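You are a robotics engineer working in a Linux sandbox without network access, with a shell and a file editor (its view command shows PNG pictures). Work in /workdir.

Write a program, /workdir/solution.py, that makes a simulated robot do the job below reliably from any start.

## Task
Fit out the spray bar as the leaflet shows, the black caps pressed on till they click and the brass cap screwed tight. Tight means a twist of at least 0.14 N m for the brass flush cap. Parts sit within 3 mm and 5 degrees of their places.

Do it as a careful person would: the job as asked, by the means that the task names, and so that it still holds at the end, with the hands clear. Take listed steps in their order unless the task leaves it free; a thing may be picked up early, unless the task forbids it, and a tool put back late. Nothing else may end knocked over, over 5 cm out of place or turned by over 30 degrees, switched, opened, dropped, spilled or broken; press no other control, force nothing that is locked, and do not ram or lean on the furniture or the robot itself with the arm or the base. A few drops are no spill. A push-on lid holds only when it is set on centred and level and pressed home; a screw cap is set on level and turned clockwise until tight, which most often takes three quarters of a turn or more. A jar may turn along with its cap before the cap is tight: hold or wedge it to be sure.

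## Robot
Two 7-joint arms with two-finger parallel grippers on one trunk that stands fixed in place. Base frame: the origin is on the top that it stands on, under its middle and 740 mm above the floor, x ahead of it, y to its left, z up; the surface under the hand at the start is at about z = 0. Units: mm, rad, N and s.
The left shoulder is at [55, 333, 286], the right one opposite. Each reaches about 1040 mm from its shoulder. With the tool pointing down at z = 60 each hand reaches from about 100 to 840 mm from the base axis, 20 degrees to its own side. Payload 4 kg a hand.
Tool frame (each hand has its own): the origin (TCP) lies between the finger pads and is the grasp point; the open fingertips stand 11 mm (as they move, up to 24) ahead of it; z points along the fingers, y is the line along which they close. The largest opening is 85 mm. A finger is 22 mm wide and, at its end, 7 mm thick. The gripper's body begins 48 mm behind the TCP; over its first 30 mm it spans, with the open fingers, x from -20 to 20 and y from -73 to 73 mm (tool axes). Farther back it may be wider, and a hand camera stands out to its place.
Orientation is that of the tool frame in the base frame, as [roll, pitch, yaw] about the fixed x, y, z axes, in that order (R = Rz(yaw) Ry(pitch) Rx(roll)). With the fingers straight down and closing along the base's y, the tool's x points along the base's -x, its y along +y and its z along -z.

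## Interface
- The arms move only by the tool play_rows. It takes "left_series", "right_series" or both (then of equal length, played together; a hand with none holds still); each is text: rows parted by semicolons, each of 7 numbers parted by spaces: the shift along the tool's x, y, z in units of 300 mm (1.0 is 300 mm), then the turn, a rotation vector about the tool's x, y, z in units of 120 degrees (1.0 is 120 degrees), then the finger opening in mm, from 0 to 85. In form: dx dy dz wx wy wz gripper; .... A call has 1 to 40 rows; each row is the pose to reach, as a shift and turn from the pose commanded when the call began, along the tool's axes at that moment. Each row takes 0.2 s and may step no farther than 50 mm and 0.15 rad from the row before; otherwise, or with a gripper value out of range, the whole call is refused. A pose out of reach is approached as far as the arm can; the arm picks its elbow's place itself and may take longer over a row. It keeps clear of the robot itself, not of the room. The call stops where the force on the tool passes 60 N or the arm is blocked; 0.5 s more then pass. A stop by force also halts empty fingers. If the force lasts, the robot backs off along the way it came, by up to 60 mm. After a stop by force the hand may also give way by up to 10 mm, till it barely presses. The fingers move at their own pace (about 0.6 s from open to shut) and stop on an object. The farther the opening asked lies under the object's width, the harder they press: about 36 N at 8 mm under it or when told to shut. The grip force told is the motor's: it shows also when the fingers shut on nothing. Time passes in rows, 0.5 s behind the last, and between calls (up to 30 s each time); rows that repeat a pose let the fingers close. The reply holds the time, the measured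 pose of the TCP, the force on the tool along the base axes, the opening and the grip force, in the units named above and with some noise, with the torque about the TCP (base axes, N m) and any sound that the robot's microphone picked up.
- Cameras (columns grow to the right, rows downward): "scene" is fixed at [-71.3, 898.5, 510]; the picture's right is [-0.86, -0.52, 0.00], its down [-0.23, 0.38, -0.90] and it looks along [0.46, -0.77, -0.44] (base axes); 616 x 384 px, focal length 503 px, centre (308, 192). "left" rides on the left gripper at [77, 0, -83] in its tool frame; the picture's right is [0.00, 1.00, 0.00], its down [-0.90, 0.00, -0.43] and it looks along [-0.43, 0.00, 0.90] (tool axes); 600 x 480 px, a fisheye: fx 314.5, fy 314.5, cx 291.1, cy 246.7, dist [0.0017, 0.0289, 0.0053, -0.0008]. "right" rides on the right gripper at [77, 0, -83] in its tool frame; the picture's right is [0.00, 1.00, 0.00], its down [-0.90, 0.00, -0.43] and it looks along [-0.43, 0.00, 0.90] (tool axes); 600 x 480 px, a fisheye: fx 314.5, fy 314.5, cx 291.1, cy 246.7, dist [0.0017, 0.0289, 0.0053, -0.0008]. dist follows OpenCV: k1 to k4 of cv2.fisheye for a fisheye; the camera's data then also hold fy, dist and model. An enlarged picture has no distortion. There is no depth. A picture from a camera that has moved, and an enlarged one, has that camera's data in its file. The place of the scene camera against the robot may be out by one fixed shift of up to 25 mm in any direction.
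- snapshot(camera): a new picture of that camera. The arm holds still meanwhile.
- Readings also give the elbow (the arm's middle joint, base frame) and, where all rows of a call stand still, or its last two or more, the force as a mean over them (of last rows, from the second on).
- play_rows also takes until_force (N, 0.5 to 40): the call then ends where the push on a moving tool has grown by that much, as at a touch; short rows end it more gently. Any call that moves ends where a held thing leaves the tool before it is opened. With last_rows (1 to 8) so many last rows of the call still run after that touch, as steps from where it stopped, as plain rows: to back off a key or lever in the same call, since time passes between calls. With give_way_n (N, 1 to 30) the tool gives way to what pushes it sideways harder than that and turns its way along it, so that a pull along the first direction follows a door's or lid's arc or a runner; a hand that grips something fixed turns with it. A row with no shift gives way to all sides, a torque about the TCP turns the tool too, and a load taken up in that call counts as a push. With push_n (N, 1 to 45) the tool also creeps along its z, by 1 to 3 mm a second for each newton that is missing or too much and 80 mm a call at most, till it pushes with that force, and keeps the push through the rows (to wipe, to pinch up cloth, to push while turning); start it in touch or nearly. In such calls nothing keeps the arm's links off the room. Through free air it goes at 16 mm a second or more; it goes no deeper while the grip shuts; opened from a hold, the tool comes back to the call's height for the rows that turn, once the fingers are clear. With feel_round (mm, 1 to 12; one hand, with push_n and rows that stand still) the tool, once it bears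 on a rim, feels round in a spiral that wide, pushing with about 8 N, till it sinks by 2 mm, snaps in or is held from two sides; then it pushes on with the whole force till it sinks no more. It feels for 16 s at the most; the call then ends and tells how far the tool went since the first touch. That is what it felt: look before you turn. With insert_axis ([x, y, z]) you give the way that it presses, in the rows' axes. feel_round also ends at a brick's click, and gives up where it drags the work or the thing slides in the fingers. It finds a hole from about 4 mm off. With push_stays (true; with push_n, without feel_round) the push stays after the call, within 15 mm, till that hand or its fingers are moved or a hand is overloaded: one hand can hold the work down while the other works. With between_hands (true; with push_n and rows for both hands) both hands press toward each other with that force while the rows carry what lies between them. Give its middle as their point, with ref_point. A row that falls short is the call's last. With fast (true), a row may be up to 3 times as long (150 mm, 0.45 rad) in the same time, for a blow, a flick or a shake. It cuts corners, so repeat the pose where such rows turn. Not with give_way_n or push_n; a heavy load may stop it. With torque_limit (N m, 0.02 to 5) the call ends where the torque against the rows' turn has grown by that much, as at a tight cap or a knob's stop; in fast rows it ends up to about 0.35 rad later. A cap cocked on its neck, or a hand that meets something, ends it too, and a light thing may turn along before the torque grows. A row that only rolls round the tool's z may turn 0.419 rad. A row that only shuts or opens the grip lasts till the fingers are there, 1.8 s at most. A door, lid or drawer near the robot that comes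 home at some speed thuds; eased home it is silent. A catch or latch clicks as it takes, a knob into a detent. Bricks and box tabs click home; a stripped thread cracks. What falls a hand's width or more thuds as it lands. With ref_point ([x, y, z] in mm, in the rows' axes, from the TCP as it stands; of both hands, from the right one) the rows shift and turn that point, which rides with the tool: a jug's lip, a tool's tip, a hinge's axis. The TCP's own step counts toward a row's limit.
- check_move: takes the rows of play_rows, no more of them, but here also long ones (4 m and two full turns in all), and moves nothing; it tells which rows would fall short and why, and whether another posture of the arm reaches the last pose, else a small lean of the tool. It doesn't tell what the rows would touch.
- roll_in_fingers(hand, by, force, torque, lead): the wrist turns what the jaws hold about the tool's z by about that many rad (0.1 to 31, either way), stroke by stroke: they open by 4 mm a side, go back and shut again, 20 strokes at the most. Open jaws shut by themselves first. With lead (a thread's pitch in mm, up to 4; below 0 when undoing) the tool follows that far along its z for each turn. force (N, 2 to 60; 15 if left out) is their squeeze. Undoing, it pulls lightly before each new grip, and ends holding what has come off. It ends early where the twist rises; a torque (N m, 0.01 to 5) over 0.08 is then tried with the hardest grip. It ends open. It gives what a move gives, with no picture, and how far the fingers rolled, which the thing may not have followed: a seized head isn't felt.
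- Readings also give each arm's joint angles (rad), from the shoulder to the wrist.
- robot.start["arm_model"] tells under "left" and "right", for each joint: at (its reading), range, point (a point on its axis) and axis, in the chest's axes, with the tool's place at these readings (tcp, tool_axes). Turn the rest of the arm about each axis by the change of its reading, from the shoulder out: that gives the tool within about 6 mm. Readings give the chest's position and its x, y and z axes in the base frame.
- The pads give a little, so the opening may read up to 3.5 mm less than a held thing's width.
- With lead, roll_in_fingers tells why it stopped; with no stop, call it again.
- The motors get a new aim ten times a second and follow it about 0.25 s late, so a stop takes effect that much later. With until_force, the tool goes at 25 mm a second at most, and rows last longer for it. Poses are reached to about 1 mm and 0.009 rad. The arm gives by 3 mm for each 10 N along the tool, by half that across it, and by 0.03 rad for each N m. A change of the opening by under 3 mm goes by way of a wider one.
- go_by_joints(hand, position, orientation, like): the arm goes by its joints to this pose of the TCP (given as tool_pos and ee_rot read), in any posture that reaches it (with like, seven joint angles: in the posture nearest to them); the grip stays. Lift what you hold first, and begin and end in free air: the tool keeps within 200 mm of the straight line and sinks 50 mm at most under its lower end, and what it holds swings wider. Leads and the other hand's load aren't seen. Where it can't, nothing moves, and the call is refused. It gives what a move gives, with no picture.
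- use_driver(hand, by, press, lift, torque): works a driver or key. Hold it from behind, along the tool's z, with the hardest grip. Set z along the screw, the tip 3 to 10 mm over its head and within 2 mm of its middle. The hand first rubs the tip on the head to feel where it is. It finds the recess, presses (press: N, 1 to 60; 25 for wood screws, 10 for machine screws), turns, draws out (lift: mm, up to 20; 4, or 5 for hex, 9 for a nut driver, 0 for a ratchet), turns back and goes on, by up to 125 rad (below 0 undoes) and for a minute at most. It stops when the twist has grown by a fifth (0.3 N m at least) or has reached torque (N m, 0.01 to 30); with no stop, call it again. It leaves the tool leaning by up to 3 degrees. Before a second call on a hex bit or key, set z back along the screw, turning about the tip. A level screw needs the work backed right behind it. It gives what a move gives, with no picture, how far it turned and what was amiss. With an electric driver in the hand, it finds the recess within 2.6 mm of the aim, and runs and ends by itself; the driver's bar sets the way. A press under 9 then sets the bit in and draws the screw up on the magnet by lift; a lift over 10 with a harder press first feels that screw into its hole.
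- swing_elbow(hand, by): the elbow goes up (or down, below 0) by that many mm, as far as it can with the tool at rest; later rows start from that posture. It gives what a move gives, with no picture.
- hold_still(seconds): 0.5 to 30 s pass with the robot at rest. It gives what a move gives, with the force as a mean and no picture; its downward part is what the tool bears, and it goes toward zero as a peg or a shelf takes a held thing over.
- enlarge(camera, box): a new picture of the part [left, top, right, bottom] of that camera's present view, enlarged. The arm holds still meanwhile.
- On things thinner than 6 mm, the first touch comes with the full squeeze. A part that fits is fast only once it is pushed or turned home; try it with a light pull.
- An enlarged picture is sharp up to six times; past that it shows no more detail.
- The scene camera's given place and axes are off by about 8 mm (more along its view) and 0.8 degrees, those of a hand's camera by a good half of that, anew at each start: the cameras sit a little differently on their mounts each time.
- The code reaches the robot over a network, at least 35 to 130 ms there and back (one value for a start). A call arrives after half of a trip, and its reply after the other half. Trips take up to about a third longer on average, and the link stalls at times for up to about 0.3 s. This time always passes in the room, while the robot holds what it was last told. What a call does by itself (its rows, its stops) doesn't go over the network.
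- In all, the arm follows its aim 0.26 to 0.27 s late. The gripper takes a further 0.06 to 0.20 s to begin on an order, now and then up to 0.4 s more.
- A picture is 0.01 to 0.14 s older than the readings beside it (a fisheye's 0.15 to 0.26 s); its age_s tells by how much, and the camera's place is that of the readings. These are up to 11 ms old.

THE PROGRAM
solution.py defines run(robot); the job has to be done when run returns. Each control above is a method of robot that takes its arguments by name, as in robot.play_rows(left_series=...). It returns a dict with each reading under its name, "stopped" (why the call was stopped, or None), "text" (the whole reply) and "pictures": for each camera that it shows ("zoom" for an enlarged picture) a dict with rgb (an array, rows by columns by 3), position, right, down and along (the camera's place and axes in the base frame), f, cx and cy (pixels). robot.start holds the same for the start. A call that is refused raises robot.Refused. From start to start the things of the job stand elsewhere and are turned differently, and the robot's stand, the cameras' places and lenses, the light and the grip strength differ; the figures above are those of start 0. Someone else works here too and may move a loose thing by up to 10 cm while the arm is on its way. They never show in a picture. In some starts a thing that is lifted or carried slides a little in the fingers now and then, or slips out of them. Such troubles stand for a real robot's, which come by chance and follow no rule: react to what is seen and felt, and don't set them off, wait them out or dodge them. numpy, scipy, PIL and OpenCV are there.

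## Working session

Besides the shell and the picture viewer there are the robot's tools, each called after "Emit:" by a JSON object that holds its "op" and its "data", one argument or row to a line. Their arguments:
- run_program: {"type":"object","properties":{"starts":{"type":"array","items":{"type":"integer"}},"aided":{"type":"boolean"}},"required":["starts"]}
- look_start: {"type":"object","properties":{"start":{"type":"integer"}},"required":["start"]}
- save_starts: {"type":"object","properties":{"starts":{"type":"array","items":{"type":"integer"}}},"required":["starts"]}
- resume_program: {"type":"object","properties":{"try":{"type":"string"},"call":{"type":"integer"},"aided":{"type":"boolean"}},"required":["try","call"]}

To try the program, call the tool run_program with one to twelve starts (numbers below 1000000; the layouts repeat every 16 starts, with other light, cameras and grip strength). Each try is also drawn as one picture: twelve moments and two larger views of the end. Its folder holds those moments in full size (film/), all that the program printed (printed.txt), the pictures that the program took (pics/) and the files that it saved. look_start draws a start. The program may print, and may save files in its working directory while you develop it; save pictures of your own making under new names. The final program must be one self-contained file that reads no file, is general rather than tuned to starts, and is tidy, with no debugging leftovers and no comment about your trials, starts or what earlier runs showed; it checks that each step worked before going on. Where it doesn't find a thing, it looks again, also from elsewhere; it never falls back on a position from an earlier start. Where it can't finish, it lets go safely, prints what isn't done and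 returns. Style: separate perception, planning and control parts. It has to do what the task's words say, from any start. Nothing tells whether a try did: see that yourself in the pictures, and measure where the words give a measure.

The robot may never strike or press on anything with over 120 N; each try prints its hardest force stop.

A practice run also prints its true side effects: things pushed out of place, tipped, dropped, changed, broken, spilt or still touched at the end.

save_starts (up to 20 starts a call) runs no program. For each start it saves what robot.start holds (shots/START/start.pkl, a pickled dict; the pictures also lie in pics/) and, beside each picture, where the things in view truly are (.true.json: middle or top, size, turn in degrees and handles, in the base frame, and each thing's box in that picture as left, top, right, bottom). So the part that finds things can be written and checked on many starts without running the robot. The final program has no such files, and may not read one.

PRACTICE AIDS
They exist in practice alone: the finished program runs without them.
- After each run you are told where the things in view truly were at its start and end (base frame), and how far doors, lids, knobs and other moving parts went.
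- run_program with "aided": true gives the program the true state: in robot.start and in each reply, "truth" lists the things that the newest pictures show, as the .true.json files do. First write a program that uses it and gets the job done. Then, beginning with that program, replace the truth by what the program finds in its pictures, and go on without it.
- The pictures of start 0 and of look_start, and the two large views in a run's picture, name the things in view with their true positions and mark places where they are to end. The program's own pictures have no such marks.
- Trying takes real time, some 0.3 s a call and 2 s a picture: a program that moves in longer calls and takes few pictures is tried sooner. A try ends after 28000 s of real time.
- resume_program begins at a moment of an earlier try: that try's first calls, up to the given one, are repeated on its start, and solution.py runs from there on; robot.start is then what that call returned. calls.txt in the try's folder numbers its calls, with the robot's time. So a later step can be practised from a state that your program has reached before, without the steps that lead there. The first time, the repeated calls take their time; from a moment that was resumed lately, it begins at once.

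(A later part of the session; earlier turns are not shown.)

Emit:
{"op": "run_program", "data": {
  "starts": [111,99,108,103,106,102,110,97]
}}

```text
start 111: the program ran to its end; ended at 755 s after 561 calls; force stops 0; side effects: none; picture: runs/019_start111/film.png
truly, at the start (base frame, mm): nozzle strainer middle [274.0, 387.0, 15.0], turned -88.0 degrees; red nozzle tip middle [284.0, -173.0, 13.0], turned -62.0 degrees; nozzle strainer middle [290.0, 333.0, 15.0], turned -84.0 degrees; blue nozzle tip middle [372.0, 191.0, 13.0], turned -155.0 degrees; nozzle strainer middle [200.0, 276.0, 15.0], turned -127.0 degrees; yellow nozzle tip middle [301.0, -98.0, 13.0], turned 47.0 degrees; nozzle strainer middle [383.0, 307.0, 15.0], turned 178.0 degrees; blue nozzle tip middle [257.0, 171.0, 13.0], turned -40.0 degrees; nozzle strainer middle [431.0, 196.0, 15.0], turned 38.0 degrees; red nozzle tip middle [367.0, -81.0, 13.0], turned 157.0 degrees; quick cap middle [538.0, 567.0, 13.0], turned 101.0 degrees; quick cap middle [414.0, 140.0, 13.0], turned -102.0 degrees; quick cap middle [460.0, 290.0, 13.0], turned 153.0 degrees; quick cap middle [241.0, 79.0, 13.0], turned -126.0 degrees; quick cap middle [226.0, -73.0, 13.0], turned -3.0 degrees; brass flush cap middle [566.0, -141.0, 11.0], turned -52.0 degrees
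truly, at the end (base frame, mm): red nozzle tip middle [315.0, 295.0, 79.0], turned 133.0 degrees; blue nozzle tip middle [315.0, 156.0, 79.0], turned 130.0 degrees; yellow nozzle tip middle [315.0, 203.0, 79.0], turned 47.0 degrees; blue nozzle tip middle [315.0, 249.0, 79.0], turned 50.0 degrees; red nozzle tip middle [315.0, 110.0, 79.0], turned 160.0 degrees; quick cap middle [315.0, 295.0, 67.0], turned 105.0 degrees; quick cap middle [315.0, 203.0, 67.0], turned -103.0 degrees; quick cap middle [315.0, 249.0, 67.0], turned 153.0 degrees; quick cap middle [315.0, 111.0, 67.0], turned -6.0 degrees; quick cap middle [315.0, 157.0, 67.0], turned -3.0 degrees; brass flush cap middle [315.0, 65.0, 65.0], turned -91.0 degrees; strainer holder middle [435.0, 480.0, 12.0], turned -90.0 degrees
Trying again: the strainer slipped out of the fingers
Trying again: no way to take a strainer
Trying again: the red tip is not under the hand
Trying again: the black cap slipped out of the fingers
The spray bar is fitted out; the brass cap took a twist of 0.21 N m.
sim 755 s, real 758 s, cpu 137 s, calls 561

start 99: the program ran to its end; ended at 708 s after 579 calls; force stops 0; side effects: none; picture: runs/019_start99/film.png
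truly, at the start (base frame, mm): nozzle strainer middle [558.0, 437.0, 15.0], turned 157.0 degrees; red nozzle tip middle [324.0, -166.0, 13.0], turned -112.0 degrees; nozzle strainer middle [330.0, 447.0, 15.0], turned -102.0 degrees; blue nozzle tip middle [246.0, -41.0, 13.0], turned -119.0 degrees; nozzle strainer middle [383.0, 213.0, 15.0], turned 155.0 degrees; yellow nozzle tip middle [343.0, -10.0, 13.0], turned -152.0 degrees; nozzle strainer middle [453.0, 199.0, 15.0], turned 28.0 degrees; blue nozzle tip middle [506.0, -90.0, 13.0], turned -92.0 degrees; nozzle strainer middle [413.0, 284.0, 15.0], turned 147.0 degrees; red nozzle tip middle [289.0, -58.0, 13.0], turned -7.0 degrees; quick cap middle [418.0, 104.0, 13.0], turned 112.0 degrees; quick cap middle [192.0, 336.0, 13.0], turned 36.0 degrees; quick cap middle [280.0, 375.0, 13.0], turned 17.0 degrees; quick cap middle [266.0, 199.0, 13.0], turned 119.0 degrees; quick cap middle [118.0, -73.0, 13.0], turned -57.0 degrees; brass flush cap middle [332.0, -300.0, 11.0], turned -162.0 degrees
truly, at the end (base frame, mm): red nozzle tip middle [315.0, 296.0, 79.0], turned -115.0 degrees; blue nozzle tip middle [314.0, 157.0, 79.0], turned -153.0 degrees; yellow nozzle tip middle [315.0, 202.0, 79.0], turned -151.0 degrees; blue nozzle tip middle [315.0, 248.0, 79.0], turned -93.0 degrees; nozzle strainer middle [315.0, 249.0, 59.0], turned 145.0 degrees; red nozzle tip middle [315.0, 110.0, 79.0], turned -8.0 degrees; quick cap middle [315.0, 111.0, 67.0], turned 107.0 degrees; quick cap middle [315.0, 249.0, 67.0], turned 106.0 degrees; quick cap middle [315.0, 295.0, 67.0], turned -45.0 degrees; quick cap middle [315.0, 203.0, 67.0], turned 28.0 degrees; quick cap middle [315.0, 157.0, 67.0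], turned -163.0 degrees; brass flush cap middle [315.0, 65.0, 65.0], turned -136.0 degrees; strainer holder middle [435.0, 480.0, 12.0], turned -90.0 degrees
The spray bar is fitted out; the brass cap took a twist of 0.21 N m.
sim 708 s, real 757 s, cpu 109 s, calls 579

start 108: the program ran to its end; ended at 23 s after 18 calls; force stops 2, the hardest at 72 N; side effects: none; picture: runs/019_start108/film.png
truly, at the start (base frame, mm): nozzle strainer middle [84.0, -67.0, 15.0], turned -97.0 degrees; red nozzle tip middle [519.0, -354.0, 13.0], turned -165.0 degrees; nozzle strainer middle [197.0, -145.0, 15.0], turned 49.0 degrees; blue nozzle tip middle [274.0, -388.0, 13.0], turned -146.0 degrees; nozzle strainer middle [270.0, -241.0, 15.0], turned 112.0 degrees; yellow nozzle tip middle [422.0, -149.0, 13.0], turned -118.0 degrees; nozzle strainer middle [358.0, -216.0, 15.0], turned -77.0 degrees; blue nozzle tip middle [595.0, -523.0, 13.0], turned -59.0 degrees; nozzle strainer middle [190.0, -36.0, 15.0], turned 109.0 degrees; red nozzle tip middle [718.0, -248.0, 13.0], turned -121.0 degrees; quick cap middle [329.0, -7.0, 13.0], turned -114.0 degrees; quick cap middle [452.0, -208.0, 13.0], turned -151.0 degrees; quick cap middle [401.0, -493.0, 13.0], turned -55.0 degrees; quick cap middle [293.0, -323.0, 13.0], turned 3.0 degrees; brass flush cap middle [301.0, -424.0, 11.0], turned -70.0 degrees; leaflet middle [524.0, 5.0, 133.0], turned -44.0 degrees
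truly, at the end (base frame, mm): nozzle strainer middle [84.0, -67.0, 15.0], turned -97.0 degrees; red nozzle tip middle [519.0, -354.0, 13.0], turned -165.0 degrees; nozzle strainer middle [197.0, -145.0, 15.0], turned 49.0 degrees; blue nozzle tip middle [274.0, -388.0, 13.0], turned -146.0 degrees; nozzle strainer middle [270.0, -241.0, 15.0], turned 112.0 degrees; yellow nozzle tip middle [422.0, -149.0, 13.0], turned -118.0 degrees; nozzle strainer middle [358.0, -216.0, 15.0], turned -77.0 degrees; blue nozzle tip middle [595.0, -523.0, 13.0], turned -59.0 degrees; nozzle strainer middle [190.0, -36.0, 15.0], turned 109.0 degrees; red nozzle tip middle [718.0, -248.0, 13.0], turned -121.0 degrees; quick cap middle [329.0, -7.0, 13.0], turned -114.0 degrees; quick cap middle [-28.0, -158.0, 13.0], turned 107.0 degrees; quick cap middle [452.0, -208.0, 13.0], turned -151.0 degrees; quick cap middle [401.0, -493.0, 13.0], turned -55.0 degrees; quick cap middle [293.0, -323.0, 13.0], turned 3.0 degrees; brass flush cap middle [301.0, -424.0, 11.0], turned -70.0 degrees
Trying again: the left hand did not get there: stopped in row 4 (left hand): the arm was blocked (hand on something outside); the commanded pose is now the measured one
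Trying again: the left hand did not get there: stopped in row 5 (left hand): the arm was blocked (hand on something outside); the commanded pose is now the measured one
Trying again: the left hand did not get there: stopped in row 3 (left hand): the force on the tool passed its limit at 68 N (the readings are from after the stop); the commanded pose is now the measured one
Trying again: the left hand did not get there: stopped in row 3 (left hand): the force on the tool passed its limit at 72 N (the readings are from after the stop); the commanded pose is now the measured one
Stopping: look_for_bar failed 4 times.
While withdrawing: the left hand did not get there: stopped in row 3 (left hand): the arm was blocked (forearm on something outside); the commanded pose is now the measured one
Not done: strainer on port 1, strainer on port 2, strainer on port 3, strainer on port 4, strainer on port 5, red tip on port 1, blue tip on port 2, yellow tip on port 3, blue tip on port 4, red tip on port 5, black cap on port 1, black cap on port 2, black cap on port 3, black cap on port 4, black cap on port 5, brass cap on port 6, tightening the brass cap.
sim 23 s, real 12 s, cpu 1 s, calls 18

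start 103: the program ran to its end; ended at 894 s after 570 calls; force stops 0; side effects: none; picture: runs/019_start103/film.png
truly, at the start (base frame, mm): nozzle strainer middle [451.0, 618.0, 15.0], turned 18.0 degrees; red nozzle tip middle [317.0, -396.0, 13.0], turned -179.0 degrees; nozzle strainer middle [259.0, 421.0, 15.0], turned 150.0 degrees; blue nozzle tip middle [251.0, -309.0, 13.0], turned -111.0 degrees; nozzle strainer middle [188.0, 258.0, 15.0], turned 6.0 degrees; yellow nozzle tip middle [369.0, 90.0, 13.0], turned 158.0 degrees; nozzle strainer middle [95.0, 227.0, 15.0], turned -120.0 degrees; blue nozzle tip middle [131.0, 181.0, 13.0], turned -69.0 degrees; nozzle strainer middle [371.0, 357.0, 9.0], turned 47.0 degrees; red nozzle tip middle [53.0, -79.0, 13.0], turned 9.0 degrees; quick cap middle [362.0, 160.0, 13.0], turned 56.0 degrees; quick cap middle [301.0, 108.0, 13.0], turned 168.0 degrees; quick cap middle [315.0, 325.0, 13.0], turned -111.0 degrees; quick cap middle [192.0, 167.0, 13.0], turned -39.0 degrees; quick cap middle [280.0, -104.0, 13.0], turned -146.0 degrees; brass flush cap middle [570.0, -153.0, 11.0], turned 152.0 degrees
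truly, at the end (base frame, mm): nozzle strainer middle [265.0, 107.0, 59.0], turned -13.0 degrees; red nozzle tip middle [265.0, 62.0, 79.0], turned -179.0 degrees; nozzle strainer middle [265.0, 62.0, 59.0], turned 115.0 degrees; blue nozzle tip middle [265.0, 107.0, 79.0], turned 109.0 degrees; nozzle strainer middle [265.0, 245.0, 59.0], turned -48.0 degrees; yellow nozzle tip middle [264.0, 154.0, 79.0], turned 159.0 degrees; blue nozzle tip middle [266.0, 198.0, 79.0], turned -78.0 degrees; nozzle strainer middle [265.0, 153.0, 59.0], turned 18.0 degrees; red nozzle tip middle [15.0, -51.0, 9.0], turned -114.0 degrees; quick cap middle [362.0, 160.0, 13.0], turned 56.0 degrees; quick cap middle [301.0, 108.0, 13.0], turned 168.0 degrees; quick cap middle [315.0, 325.0, 13.0], turned -111.0 degrees; quick cap middle [192.0, 167.0, 13.0], turned -39.0 degrees; quick cap middle [280.0, -104.0, 13.0], turned -146.0 degrees; brass flush cap middle [570.0, -153.0, 11.0], turned 152.0 degrees; strainer holder middle [411.0, 394.0, 12.0], turned -98.0 degrees
Trying again: the strainer is not under the hand
Trying again: the strainer slipped out of the fingers
Trying again: the red tip slipped out of the fingers
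Trying again: no way to take a red tip
Trying again: the left hand did not get there: out of reach
Trying again: no way to take a red tip
Trying again: the left hand did not get there: out of reach
Trying again: no way to take a red tip
Trying again: no way to take a red tip
Trying again: the left hand did not get there: out of reach
Trying again: no way to take a red tip
Trying again: no way to take a red tip
Trying again: the left hand did not get there: out of reach
Trying again: no way to take a red tip
Trying again: no way to take a red tip
Trying again: the left hand did not get there: stopped in row 23 (left hand): the arm was blocked (arm near the robot's body); the commanded pose is now the measured one
Trying again: no way to take a red tip
Trying again: no way to take a red tip
Stopping: no red tip was found.
Not done: red tip on port 1, black cap on port 1, black cap on port 2, black cap on port 3, black cap on port 4, black cap on port 5, brass cap on port 6, tightening the brass cap.
sim 894 s, real 928 s, cpu 262 s, calls 570

start 106: the program ran to its end; ended at 1006 s after 713 calls; force stops 0; side effects: none; picture: runs/019_start106/film.png
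truly, at the start (base frame, mm): nozzle strainer middle [162.0, 282.0, 15.0], turned 124.0 degrees; red nozzle tip middle [217.0, -153.0, 13.0], turned -109.0 degrees; nozzle strainer middle [375.0, 108.0, 15.0], turned -99.0 degrees; blue nozzle tip middle [383.0, 46.0, 13.0], turned 152.0 degrees; nozzle strainer middle [94.0, 513.0, 15.0], turned -77.0 degrees; yellow nozzle tip middle [204.0, -110.0, 13.0], turned 149.0 degrees; nozzle strainer middle [354.0, 540.0, 8.0], turned -72.0 degrees; blue nozzle tip middle [384.0, -271.0, 13.0], turned 157.0 degrees; nozzle strainer middle [314.0, 285.0, 15.0], turned 128.0 degrees; red nozzle tip middle [308.0, 12.0, 13.0], turned -31.0 degrees; quick cap middle [342.0, 234.0, 13.0], turned -146.0 degrees; quick cap middle [226.0, 397.0, 13.0], turned 116.0 degrees; quick cap middle [484.0, 531.0, 13.0], turned 88.0 degrees; quick cap middle [311.0, 173.0, 13.0], turned -10.0 degrees; quick cap middle [178.0, 89.0, 13.0], turned 169.0 degrees; brass flush cap middle [132.0, -132.0, 11.0], turned -44.0 degrees
truly, at the end (base frame, mm): red nozzle tip middle [215.0, 244.0, 79.0], turned 61.0 degrees; blue nozzle tip middle [215.0, 199.0, 79.0], turned -86.0 degrees; nozzle strainer middle [215.0, 245.0, 59.0], turned 168.0 degrees; yellow nozzle tip middle [215.0, 154.0, 79.0], turned 172.0 degrees; blue nozzle tip middle [215.0, 108.0, 79.0], turned -119.0 degrees; red nozzle tip middle [215.0, 62.0, 79.0], turned 25.0 degrees; quick cap middle [215.0, 61.0, 67.0], turned -146.0 degrees; quick cap middle [215.0, 199.0, 67.0], turned 18.0 degrees; quick cap middle [215.0, 153.0, 67.0], turned 88.0 degrees; quick cap middle [215.0, 107.0, 67.0], turned -12.0 degrees; quick cap middle [178.0, 89.0, 13.0], turned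 169.0 degrees; brass flush cap middle [132.0, -132.0, 11.0], turned -44.0 degrees; strainer holder middle [317.0, 459.0, 12.0], turned -84.0 degrees
Trying again: the blue tip slipped out of the fingers
Trying again: the red tip is not under the hand
Trying again: the fingers missed the red tip
Trying again: the fingers missed the red tip
Trying again: the black cap is not under the hand
Trying again: a black cap is no longer where it was
Trying again: no clear way for the right hand
Trying again: no clear way for the right hand
Trying again: no clear way for the right hand
Trying again: no clear way for the right hand
Trying again: what looked like a black cap is none
Trying again: the black cap is not under the hand
Trying again: no way to take a black cap
Trying again: what looked like a black cap is none
Trying again: the black cap is not under the hand
Trying again: no way to take a black cap
Trying again: what looked like a black cap is none
Stopping: no black cap was found.
Not done: black cap on port 1, brass cap on port 6, tightening the brass cap.
sim 1006 s, real 965 s, cpu 234 s, calls 713

start 102: the program ran to its end; ended at 599 s after 492 calls; force stops 0; side effects: none; picture: runs/019_start102/film.png
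truly, at the start (base frame, mm): nozzle strainer middle [242.0, 246.0, 15.0], turned -35.0 degrees; red nozzle tip middle [493.0, -119.0, 9.0], turned 129.0 degrees; nozzle strainer middle [354.0, 111.0, 21.0], turned -51.0 degrees; blue nozzle tip middle [301.0, -302.0, 13.0], turned -57.0 degrees; nozzle strainer middle [234.0, 373.0, 15.0], turned 154.0 degrees; yellow nozzle tip middle [340.0, -144.0, 13.0], turned 54.0 degrees; nozzle strainer middle [144.0, 30.0, 15.0], turned -68.0 degrees; blue nozzle tip middle [404.0, -15.0, 13.0], turned -34.0 degrees; nozzle strainer middle [236.0, 101.0, 15.0], turned -61.0 degrees; red nozzle tip middle [108.0, -97.0, 13.0], turned 54.0 degrees; quick cap middle [500.0, 474.0, 13.0], turned -54.0 degrees; quick cap middle [116.0, 195.0, 13.0], turned 134.0 degrees; quick cap middle [431.0, 138.0, 13.0], turned 76.0 degrees; quick cap middle [264.0, -176.0, 13.0], turned 60.0 degrees; quick cap middle [276.0, 10.0, 13.0], turned 36.0 degrees; brass flush cap middle [421.0, 79.0, 11.0], turned -124.0 degrees
truly, at the end (base frame, mm): red nozzle tip middle [315.0, 146.0, 79.0], turned -70.0 degrees; blue nozzle tip middle [315.0, 99.0, 79.0], turned -27.0 degrees; yellow nozzle tip middle [315.0, 54.0, 79.0], turned 55.0 degrees; blue nozzle tip middle [315.0, 6.0, 79.0], turned -36.0 degrees; red nozzle tip middle [315.0, -39.0, 79.0], turned 64.0 degrees; quick cap middle [315.0, 53.0, 67.0], turned -53.0 degrees; quick cap middle [315.0, 99.0, 67.0], turned 150.0 degrees; quick cap middle [315.0, 145.0, 67.0], turned 76.0 degrees; quick cap middle [315.0, -39.0, 67.0], turned 60.0 degrees; quick cap middle [315.0, 7.0, 67.0], turned -53.0 degrees; brass flush cap middle [315.0, -85.0, 65.0], turned -120.0 degrees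; strainer holder middle [435.0, 330.0, 12.0], turned -90.0 degrees; nozzle holder middle [474.0, -242.0, 8.0], turned -71.0 degrees
The spray bar is fitted out; the brass cap took a twist of 0.21 N m.
sim 599 s, real 611 s, cpu 79 s, calls 492

start 110: the program ran to its end; ended at 851 s after 649 calls; force stops 0; side effects: none; picture: runs/019_start110/film.png
truly, at the start (base frame, mm): nozzle strainer middle [243.0, 223.0, 15.0], turned -94.0 degrees; red nozzle tip middle [216.0, -278.0, 13.0], turned 171.0 degrees; nozzle strainer middle [248.0, 105.0, 15.0], turned -43.0 degrees; blue nozzle tip middle [140.0, -305.0, 13.0], turned -153.0 degrees; nozzle strainer middle [133.0, 133.0, 15.0], turned 173.0 degrees; yellow nozzle tip middle [127.0, -450.0, 13.0], turned 34.0 degrees; nozzle strainer middle [268.0, 262.0, 15.0], turned -4.0 degrees; blue nozzle tip middle [187.0, -410.0, 13.0], turned 156.0 degrees; nozzle strainer middle [288.0, -58.0, 15.0], turned 29.0 degrees; red nozzle tip middle [257.0, -249.0, 13.0], turned 174.0 degrees; quick cap middle [151.0, -52.0, 13.0], turned -5.0 degrees; quick cap middle [508.0, 352.0, 13.0], turned 175.0 degrees; quick cap middle [348.0, 27.0, 13.0], turned -128.0 degrees; quick cap middle [130.0, -170.0, 13.0], turned -48.0 degrees; quick cap middle [479.0, -297.0, 13.0], turned 61.0 degrees; brass flush cap middle [201.0, -232.0, 11.0], turned -88.0 degrees
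truly, at the end (base frame, mm): red nozzle tip middle [215.0, 96.0, 79.0], turned 111.0 degrees; blue nozzle tip middle [215.0, -42.0, 79.0], turned -89.0 degrees; yellow nozzle tip middle [215.0, 3.0, 79.0], turned 154.0 degrees; blue nozzle tip middle [215.0, 48.0, 79.0], turned -79.0 degrees; red nozzle tip middle [215.0, -89.0, 79.0], turned -131.0 degrees; quick cap middle [215.0, -43.0, 67.0], turned 103.0 degrees; quick cap middle [215.0, 95.0, 67.0], turned 174.0 degrees; quick cap middle [215.0, 49.0, 67.0], turned -131.0 degrees; quick cap middle [215.0, -89.0, 67.0], turned -47.0 degrees; quick cap middle [215.0, 3.0, 67.0], turned 12.0 degrees; brass flush cap middle [215.0, -135.0, 65.0], turned -43.0 degrees; nozzle holder middle [335.0, -320.0, 8.0], turned -90.0 degrees; strainer holder middle [335.0, 280.0, 12.0], turned -90.0 degrees
The spray bar is fitted out; the brass cap took a twist of 0.21 N m.
sim 851 s, real 847 s, cpu 138 s, calls 649

start 97: the program ran to its end; ended at 646 s after 489 calls; force stops 0; side effects: none; picture: runs/019_start97/film.png
truly, at the start (base frame, mm): nozzle strainer middle [134.0, 269.0, 15.0], turned -98.0 degrees; red nozzle tip middle [313.0, -265.0, 13.0], turned 115.0 degrees; nozzle strainer middle [176.0, 272.0, 15.0], turned 36.0 degrees; blue nozzle tip middle [435.0, -68.0, 13.0], turned -116.0 degrees; nozzle strainer middle [345.0, 346.0, 15.0], turned -131.0 degrees; yellow nozzle tip middle [196.0, 96.0, 13.0], turned -77.0 degrees; nozzle strainer middle [368.0, 236.0, 9.0], turned 96.0 degrees; blue nozzle tip middle [323.0, -97.0, 13.0], turned -17.0 degrees; nozzle strainer middle [364.0, 115.0, 15.0], turned 177.0 degrees; red nozzle tip middle [351.0, -40.0, 13.0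], turned -9.0 degrees; quick cap middle [574.0, 509.0, 13.0], turned -170.0 degrees; quick cap middle [126.0, 29.0, 13.0], turned -105.0 degrees; quick cap middle [304.0, 511.0, 13.0], turned -24.0 degrees; quick cap middle [371.0, 44.0, 13.0], turned 105.0 degrees; quick cap middle [522.0, -290.0, 13.0], turned 126.0 degrees; brass flush cap middle [121.0, -223.0, 11.0], turned -2.0 degrees
truly, at the end (base frame, mm): red nozzle tip middle [265.0, 195.0, 79.0], turned -49.0 degrees; blue nozzle tip middle [264.0, 149.0, 79.0], turned -100.0 degrees; yellow nozzle tip middle [265.0, 103.0, 79.0], turned -41.0 degrees; blue nozzle tip middle [265.0, 56.0, 79.0], turned -15.0 degrees; red nozzle tip middle [265.0, 12.0, 79.0], turned -9.0 degrees; quick cap middle [265.0, 195.0, 67.0], turned -166.0 degrees; quick cap middle [265.0, 57.0, 67.0], turned -12.0 degrees; quick cap middle [265.0, 149.0, 67.0], turned -22.0 degrees; quick cap middle [265.0, 11.0, 67.0], turned 90.0 degrees; quick cap middle [265.0, 103.0, 67.0], turned 127.0 degrees; brass flush cap middle [265.0, -35.0, 65.0], turned 34.0 degrees; strainer holder middle [405.0, 312.0, 12.0], turned -87.0 degrees; nozzle holder middle [385.0, -220.0, 8.0], turned -90.0 degrees
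The spray bar is fitted out; the brass cap took a twist of 0.21 N m.
sim 646 s, real 662 s, cpu 79 s, calls 489
```

```bash
cd /workdir; ls; ls dev; wc -l src/*.py; ls tries 2>/dev/null | tail -20
```

```text
dev
pics
runs
shots
solution.py
src
start0
view
base.py
build.sh
cal1.py
cal2.py
cal3.py
cal8.pkl
col.py
e1.py
e2.py
e3.py
e4.py
geo.py
lib.py
mont.py
resume.sh
seats.py
short.sh
show.py
sub.py
t1.py
t10.py
t11.py
t12.py
t13.py
t14.py
t15.py
t16.py
t17.py
t18.py
t19.py
t2.py
t3.py
t4.py
t5.py
t6.py
t7.py
t8.py
t9.py
tl.sh
trace.py
txt.py
x_resume.py
x_settle.py
x_survey.py
   271 src/1_geometry.py
   866 src/2_perception.py
   554 src/3_planning.py
   694 src/4_control.py
  2385 total
```

```bash
cd /workdir; cat src/1_geometry.py; cat dev/tl.sh dev/short.sh dev/build.sh
```

```text
"""Fits out the spray bar: strainers, nozzle tips, black quick caps and the brass flush cap.

The file has four parts: the geometry of the things, perception, planning and control.
Lengths are in mm and angles in rad, in the base frame unless a name says otherwise.
"""
import heapq
from collections import namedtuple
from functools import cached_property, lru_cache, partial
from itertools import islice

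import cv2
import numpy as np
from scipy.ndimage import binary_fill_holes
from scipy.optimize import least_squares
from scipy.spatial import ConvexHull
from scipy.spatial.transform import Rotation

# ======================================================================================
# Geometry: the parts, the bar, the things around it and the hand
# ======================================================================================

UP = np.array([0.0, 0.0, 1.0])
SIDE = {"left": 1.0, "right": -1.0}


def unit(v):
    return v / (np.linalg.norm(v, axis=-1, keepdims=True) + 1e-12)


def wrap(angle):
    return (angle + np.pi) % (2 * np.pi) - np.pi


def turn(vector):
    return Rotation.from_rotvec(vector).as_matrix()


def about_z(angle):
    c, s = np.cos(angle), np.sin(angle)
    return np.array([[c, -s, 0], [s, c, 0], [0, 0, 1]])


def level(angle):
    """The horizontal unit vector with this bearing."""
    return np.array([np.cos(angle), np.sin(angle), 0.0])


def bearing_of(vector):
    return np.arctan2(vector[1], vector[0])


def frame_along(axis):
    """A rotation whose z column is the axis."""
    x = unit(np.cross([0, 1, 0] if abs(axis[1]) < 0.9 else [1, 0, 0], axis))
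    return np.column_stack([x, np.cross(axis, x), axis])


def lathe(profile, count=36):
    """Points on the circles (radius, height) about the z axis."""
    a = np.arange(count) * 2 * np.pi / count
    return np.vstack([np.c_[r * np.cos(a), r * np.sin(a), np.full(count, h)] for r, h in profile])


def corners(xs, ys, zs):
    return np.array([[x, y, z] for x in xs for y in ys for z in zs], float)


class Solid:
    """A convex body, grown by a margin. Its distance is never more than the true one."""

    def __init__(self, vertices, margin=0.0):
        self.vertices = np.asarray(vertices, float)
        self.planes = np.unique(ConvexHull(self.vertices).equations.round(6), axis=0) - [0, 0, 0, margin]
        self.low, self.high = self.vertices.min(0) - margin, self.vertices.max(0) + margin

    def distance(self, points):
        return (points @ self.planes[:, :3].T + self.planes[:, 3]).max(1)


class Shape:
    """A turned part, with heights counted from the end that points down when it is fitted.

    pieces: convex profiles of (radius, height); the first `plain` ones lack the part's colour.
    bores: (radius, from, to). rims: circles that show as edges. bands: (radius, from, to) where
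    the fingers should hold it; by spare_bands it can be turned over but not fitted.
    lying: the slope of its axis and the height of its middle when it lies on its side.
    """

    def __init__(self, pieces, bores, rims, bands, lying, plain=0, spare_bands=()):
        self.pieces = [lathe(p) for p in pieces]
        self.coloured = self.pieces[plain:]
        self.profile = np.array([point for p in pieces for point in p], float)
        self.radius, self.length = self.profile.max(0)
        self.bores, self.rims, self.lying = bores, rims, lying
        self.bands, self.spare_bands = bands, list(spare_bands)

    def contains(self, points):
        r, h = np.hypot(points[..., 0], points[..., 1]), points[..., 2]
        inside = r < np.interp(h, self.profile[:, 1], self.profile[:, 0], left=0, right=0) - 0.2
        for radius, low, high in self.bores:
            inside &= ~((r < radius + 0.2) & (h >= low) & (h <= high))
        return inside


STRAINER = Shape(
    pieces=[[(5.0, 0), (6.1, 1.8), (6.1, 19.3)], [(9.6, 19.3), (9.75, 28.4), (9.4, 28.9)]], plain=1,
    bores=[(5.0, 10, 29), (6.0, 28.2, 29)], rims=[(9.6, 19.3), (9.6, 28.8), (6, 28.9), (5, 27.9), (5, 0)],
    bands=[(9.75, 20, 29)], spare_bands=[(6.1, 2, 17)], lying=(0.19, 8.9))
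TIP = Shape(
    pieces=[[(3.7, 0), (4.7, 1.2), (4.7, 6.2)], [(9.6, 6.2), (9.75, 9.3)], [(6.35, 9.3), (6.35, 22), (5, 25.5)]],
    bores=[(1.75, 20, 26)], rims=[(9.6, 6.2), (9.75, 9.3), (5, 25.5), (1.75, 25.5), (3.7, 0)],
    bands=[(6.35, 11, 22), (9.75, 6.2, 9.3)], lying=(-0.26, 8.6))
QUICK_CAP = Shape(
    pieces=[[(14.6, 0), (15.1, 4), (15, 21), (13.4, 26)]],
    bores=[(11.2, 0, 23), (7, 23, 26)], rims=[(13.4, 26), (7, 26), (14.6, 0), (11.2, 0)],
    bands=[(15, 7, 22)], lying=(0.0, 15.0))
FLUSH_CAP = Shape(
    pieces=[[(13.1, 0), (13.4, 2), (13.4, 19.3), (12.1, 21)]],
    bores=[(8, 0, 17), (9, 0, 1)], rims=[(12.1, 21), (13.1, 0), (9, 0), (8, 1)],
    bands=[(13.4, 5, 19.3)], lying=(0.0, 13.4))

SHAPES = {"strainer": STRAINER, "red tip": TIP, "blue tip": TIP, "yellow tip": TIP,
          "black cap": QUICK_CAP, "brass cap": FLUSH_CAP}

# The leaflet's steps: which part goes on which port, counted from the inlet.
STEPS = [
    {port: "strainer" for port in range(5)},
    dict(enumerate(["red tip", "blue tip", "yellow tip", "blue tip", "red tip"])),
    {port: "black cap" for port in range(5)},
    {5: "brass cap"},
]
FLUSH_PORT = 5
TIGHT_TWIST = 0.14

# Heights of a part's foot over the table: where it clears what it goes on to, where the close fit
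# begins, where it can no longer fall off, when it has been set on, and when pressed or screwed home.
Seat = namedtuple("Seat", "clear entry caught rest home")
SEATS = {STRAINER: Seat(63.4, 63.4, 49.0, 44.3, 44.3), TIP: Seat(73.3, 73.3, 70.2, 67.0, 67.0),
         QUICK_CAP: Seat(92.6, 76.4, 57.8, 55.3, 54.0), FLUSH_CAP: Seat(66.0, 66.0, 61.5, 59.0, 54.0)}


class Part:
    """One part, given by the middle of its foot and the axis from there to its top."""

    def __init__(self, kind, foot, axis=UP):
        self.kind, self.shape = kind, SHAPES[kind]
        self.foot, self.axis = np.array(foot, float), unit(np.array(axis, float))

    @property
    def middle(self):
        return self.foot + self.axis * self.shape.length / 2

    def place(self, local):
        return local @ frame_along(self.axis).T + self.foot

    def moved(self, rotation, shift):
        return Part(self.kind, rotation @ self.foot + shift, rotation @ self.axis)

    @cached_property
    def surface(self):
        return self.place(np.vstack(self.shape.pieces))

    def lowest(self):
        return self.surface[:, 2].min()

    @cached_property
    def solid(self):
        r = self.shape.radius
        return Solid(self.place(lathe([(r, 0), (r, self.shape.length)], 12)), 0.5)


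def resting_poses(kind, spot, bearings):
    """The ways in which a part can rest on the table with its middle over the spot."""
    shape = SHAPES[kind]
    slope, height = shape.lying
    ways = [(UP, shape.length / 2), (-UP, shape.length / 2)]
    ways += [(level(a) * np.cos(slope) + UP * np.sin(slope), height) for a in bearings]
    return [Part(kind, np.r_[spot[:2], z] - axis * shape.length / 2, axis) for axis, z in ways]


class Bar:
    """The spray bar, given by its middle and the bearing from its inlet to its flush port."""

    PITCH, PORT_TOP = 46.0, 63.4
    PORT_RIMS = [(10.5, -0.5), (10.0, 0), (7.5, 0), (6.5, -1)]

    def __init__(self, x, y, bearing):
        self.origin, self.bearing = np.array([x, y, 0.0]), bearing

    def place(self, local):
        return local @ about_z(self.bearing).T + self.origin

    def port(self, index, z=PORT_TOP):
        return self.place(np.array([(index - 2.5) * self.PITCH, 0, z]))

    def seated(self, kind, index):
        return Part(kind, self.port(index, SEATS[SHAPES[kind]].home))

    @cached_property
    def body(self):
        return Solid(self.place(corners((-138, 138), (-17, 17), (0, 48))))

    @cached_property
    def tube(self):
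        return Solid(self.place(corners((-138, 138), (-17, 17), (16, 48))))

    @cached_property
    def inlet(self):
        return Solid(self.place(corners((-166, -138), (-11, 11), (20, 44))))

    @cached_property
    def feet(self):
        return [Solid(self.place(corners((x - 16, x + 16), (-41, 41), (0, 6)))) for x in (-80, 80)]

    @cached_property
    def ports(self):
        return [Solid(lathe([(14, 48), (14, 53), (10.5, 64)], 12) + self.port(k, 0)) for k in range(6)]


RACK_LENGTH, RACK_WIDTH, RACK_HEIGHTS = 248.0, 40.0, (14.0, 24.0)
LEAFLET_WIDTH, LEAFLET_DEPTH = 420.0, 195.0


def rack_solid(x, y, bearing):
    box = corners((-RACK_LENGTH / 2, RACK_LENGTH / 2), (-RACK_WIDTH / 2, RACK_WIDTH / 2), (0, max(RACK_HEIGHTS)))
    return Solid(box @ about_z(bearing).T + [x, y, 0], 2.0)


def leaflet_solid(x, y, bearing):
    """The leaflet on its stand, from the middle of its front edge; it leans away along its own y."""
    section = [(-2, 0), (125, 268), (150, 268), (LEAFLET_DEPTH, 0)]
    wedge = np.array([[s * LEAFLET_WIDTH / 2, d, z] for s in (-1, 1) for d, z in section])
    return Solid(wedge @ about_z(bearing).T + [x, y, 0], 6.0)


def wall_solid(x, y, bearing):
    """The wall behind the table, from a point of the table's far edge."""
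    return Solid(corners((-1500, 1500), (5, 400), (0, 1200)) @ about_z(bearing).T + [x, y, 0])


SHOULDERS = {hand: np.array([60.0, 330.0 * side, 286.0]) for hand, side in SIDE.items()}
MAST = [Solid(lathe([(48, 0), (48, 80)], 12)), Solid(corners((-105, 74), (-36, 36), (68, 108))),
        Solid(np.vstack([lathe([(26, 100)], 12), lathe([(38, 700)], 12) - [135, 0, 0]]))]
ROBOT_SOLIDS = MAST + [Solid(lathe([(radius, low), (radius, high)], 12) + shoulder * [1, 1, 0])
                       for shoulder in SHOULDERS.values() for radius, low, high in ((48, 0, 200), (62, 200, 350))]

# The hand camera's place and axes (right, down, along) in the tool frame, as drawn.
CAMERA_PLACE = np.array([77.0, 0.0, -82.7])
CAMERA_AXES = np.array([[0, 1, 0], [-0.9028, 0, -0.43], [-0.43, 0, 0.9028]]).T
PAD_HALF_WIDTH, PAD_LENGTH = 11.0, 37.0


def fingertip(opening):
    """How far the fingertips stand ahead of the TCP; they swing on links of 57 mm."""
    return np.sqrt(57.0 ** 2 - (opening / 2 - 5.3) ** 2) - 32.7


def finger_blocks(opening):
    """Pads, finger backs and links of both fingers as sets of eight corners in the tool frame."""
    y, z = opening / 2, fingertip(opening)
    one = [corners((-11, 11), (y, y + 7.5), (z - PAD_LENGTH - 3, z)),
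           np.vstack([corners((-8, 8), (y + 7, y + 14), (z - 6,)), corners((-8, 8), (y + 7, y + 17.5), (z - 14,))]),
           corners((-9, 9), (y + 7, y + 18), (z - 40, z - 14)),
           np.vstack([corners((-19, 19), (y - 1, y + 26), (z - 38,)), corners((-19, 19), (y - 4, y + 42), (z - 56,))]),
           np.vstack([corners((-20, 20), (y - 4, y + 42), (z - 56,)), corners((-20, 20), (5, 72), (-70,))])]
    return one + [block * [1, -1, 1] for block in one]


PALM = corners((-20, 20), (-70, 70), (-100, -48))
HAND_BLOCKS = [PALM, corners((-38, 38), (-42, 42), (-150, -75)), corners((40, 100), (-22, 22), (-135, -72)),
               corners((-62, 78), (-44, 44), (-230, -120)), corners((-46, 46), (-46, 46), (-355, -230))]
#!/bin/bash
# log without forces/torques/pictures
sed -E "s/ T \[[^]]*\]//; s/np.float64//g; s/array//g; s/ F \[[^]]*\]//; s/quality=(....)[0-9]*/q=\1/; s/ +/ /g" /workdir/runs/$1/log.txt | grep -v ' snapshot'
#!/bin/bash
# compact view of a run's log
sed -E "s/ q \[[^]]*\]//; s/ T \[[^]]*\]//; s/np.float64//g; s/array//g" /workdir/runs/$1/log.txt | grep -v '   snapshot\|   enlarge'
#!/bin/bash
# build.sh            -> clean solution.py
# build.sh dev [extra.py] -> with trace (and an extra patch file)
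cd /workdir
cat src/*.py > solution.py
if [ "$1" = dev ]; then cat dev/trace.py >> solution.py; [ -n "$2" ] && cat "$2" >> solution.py; fi
python3 -c "import ast;ast.parse(open('/workdir/solution.py').read())"
```

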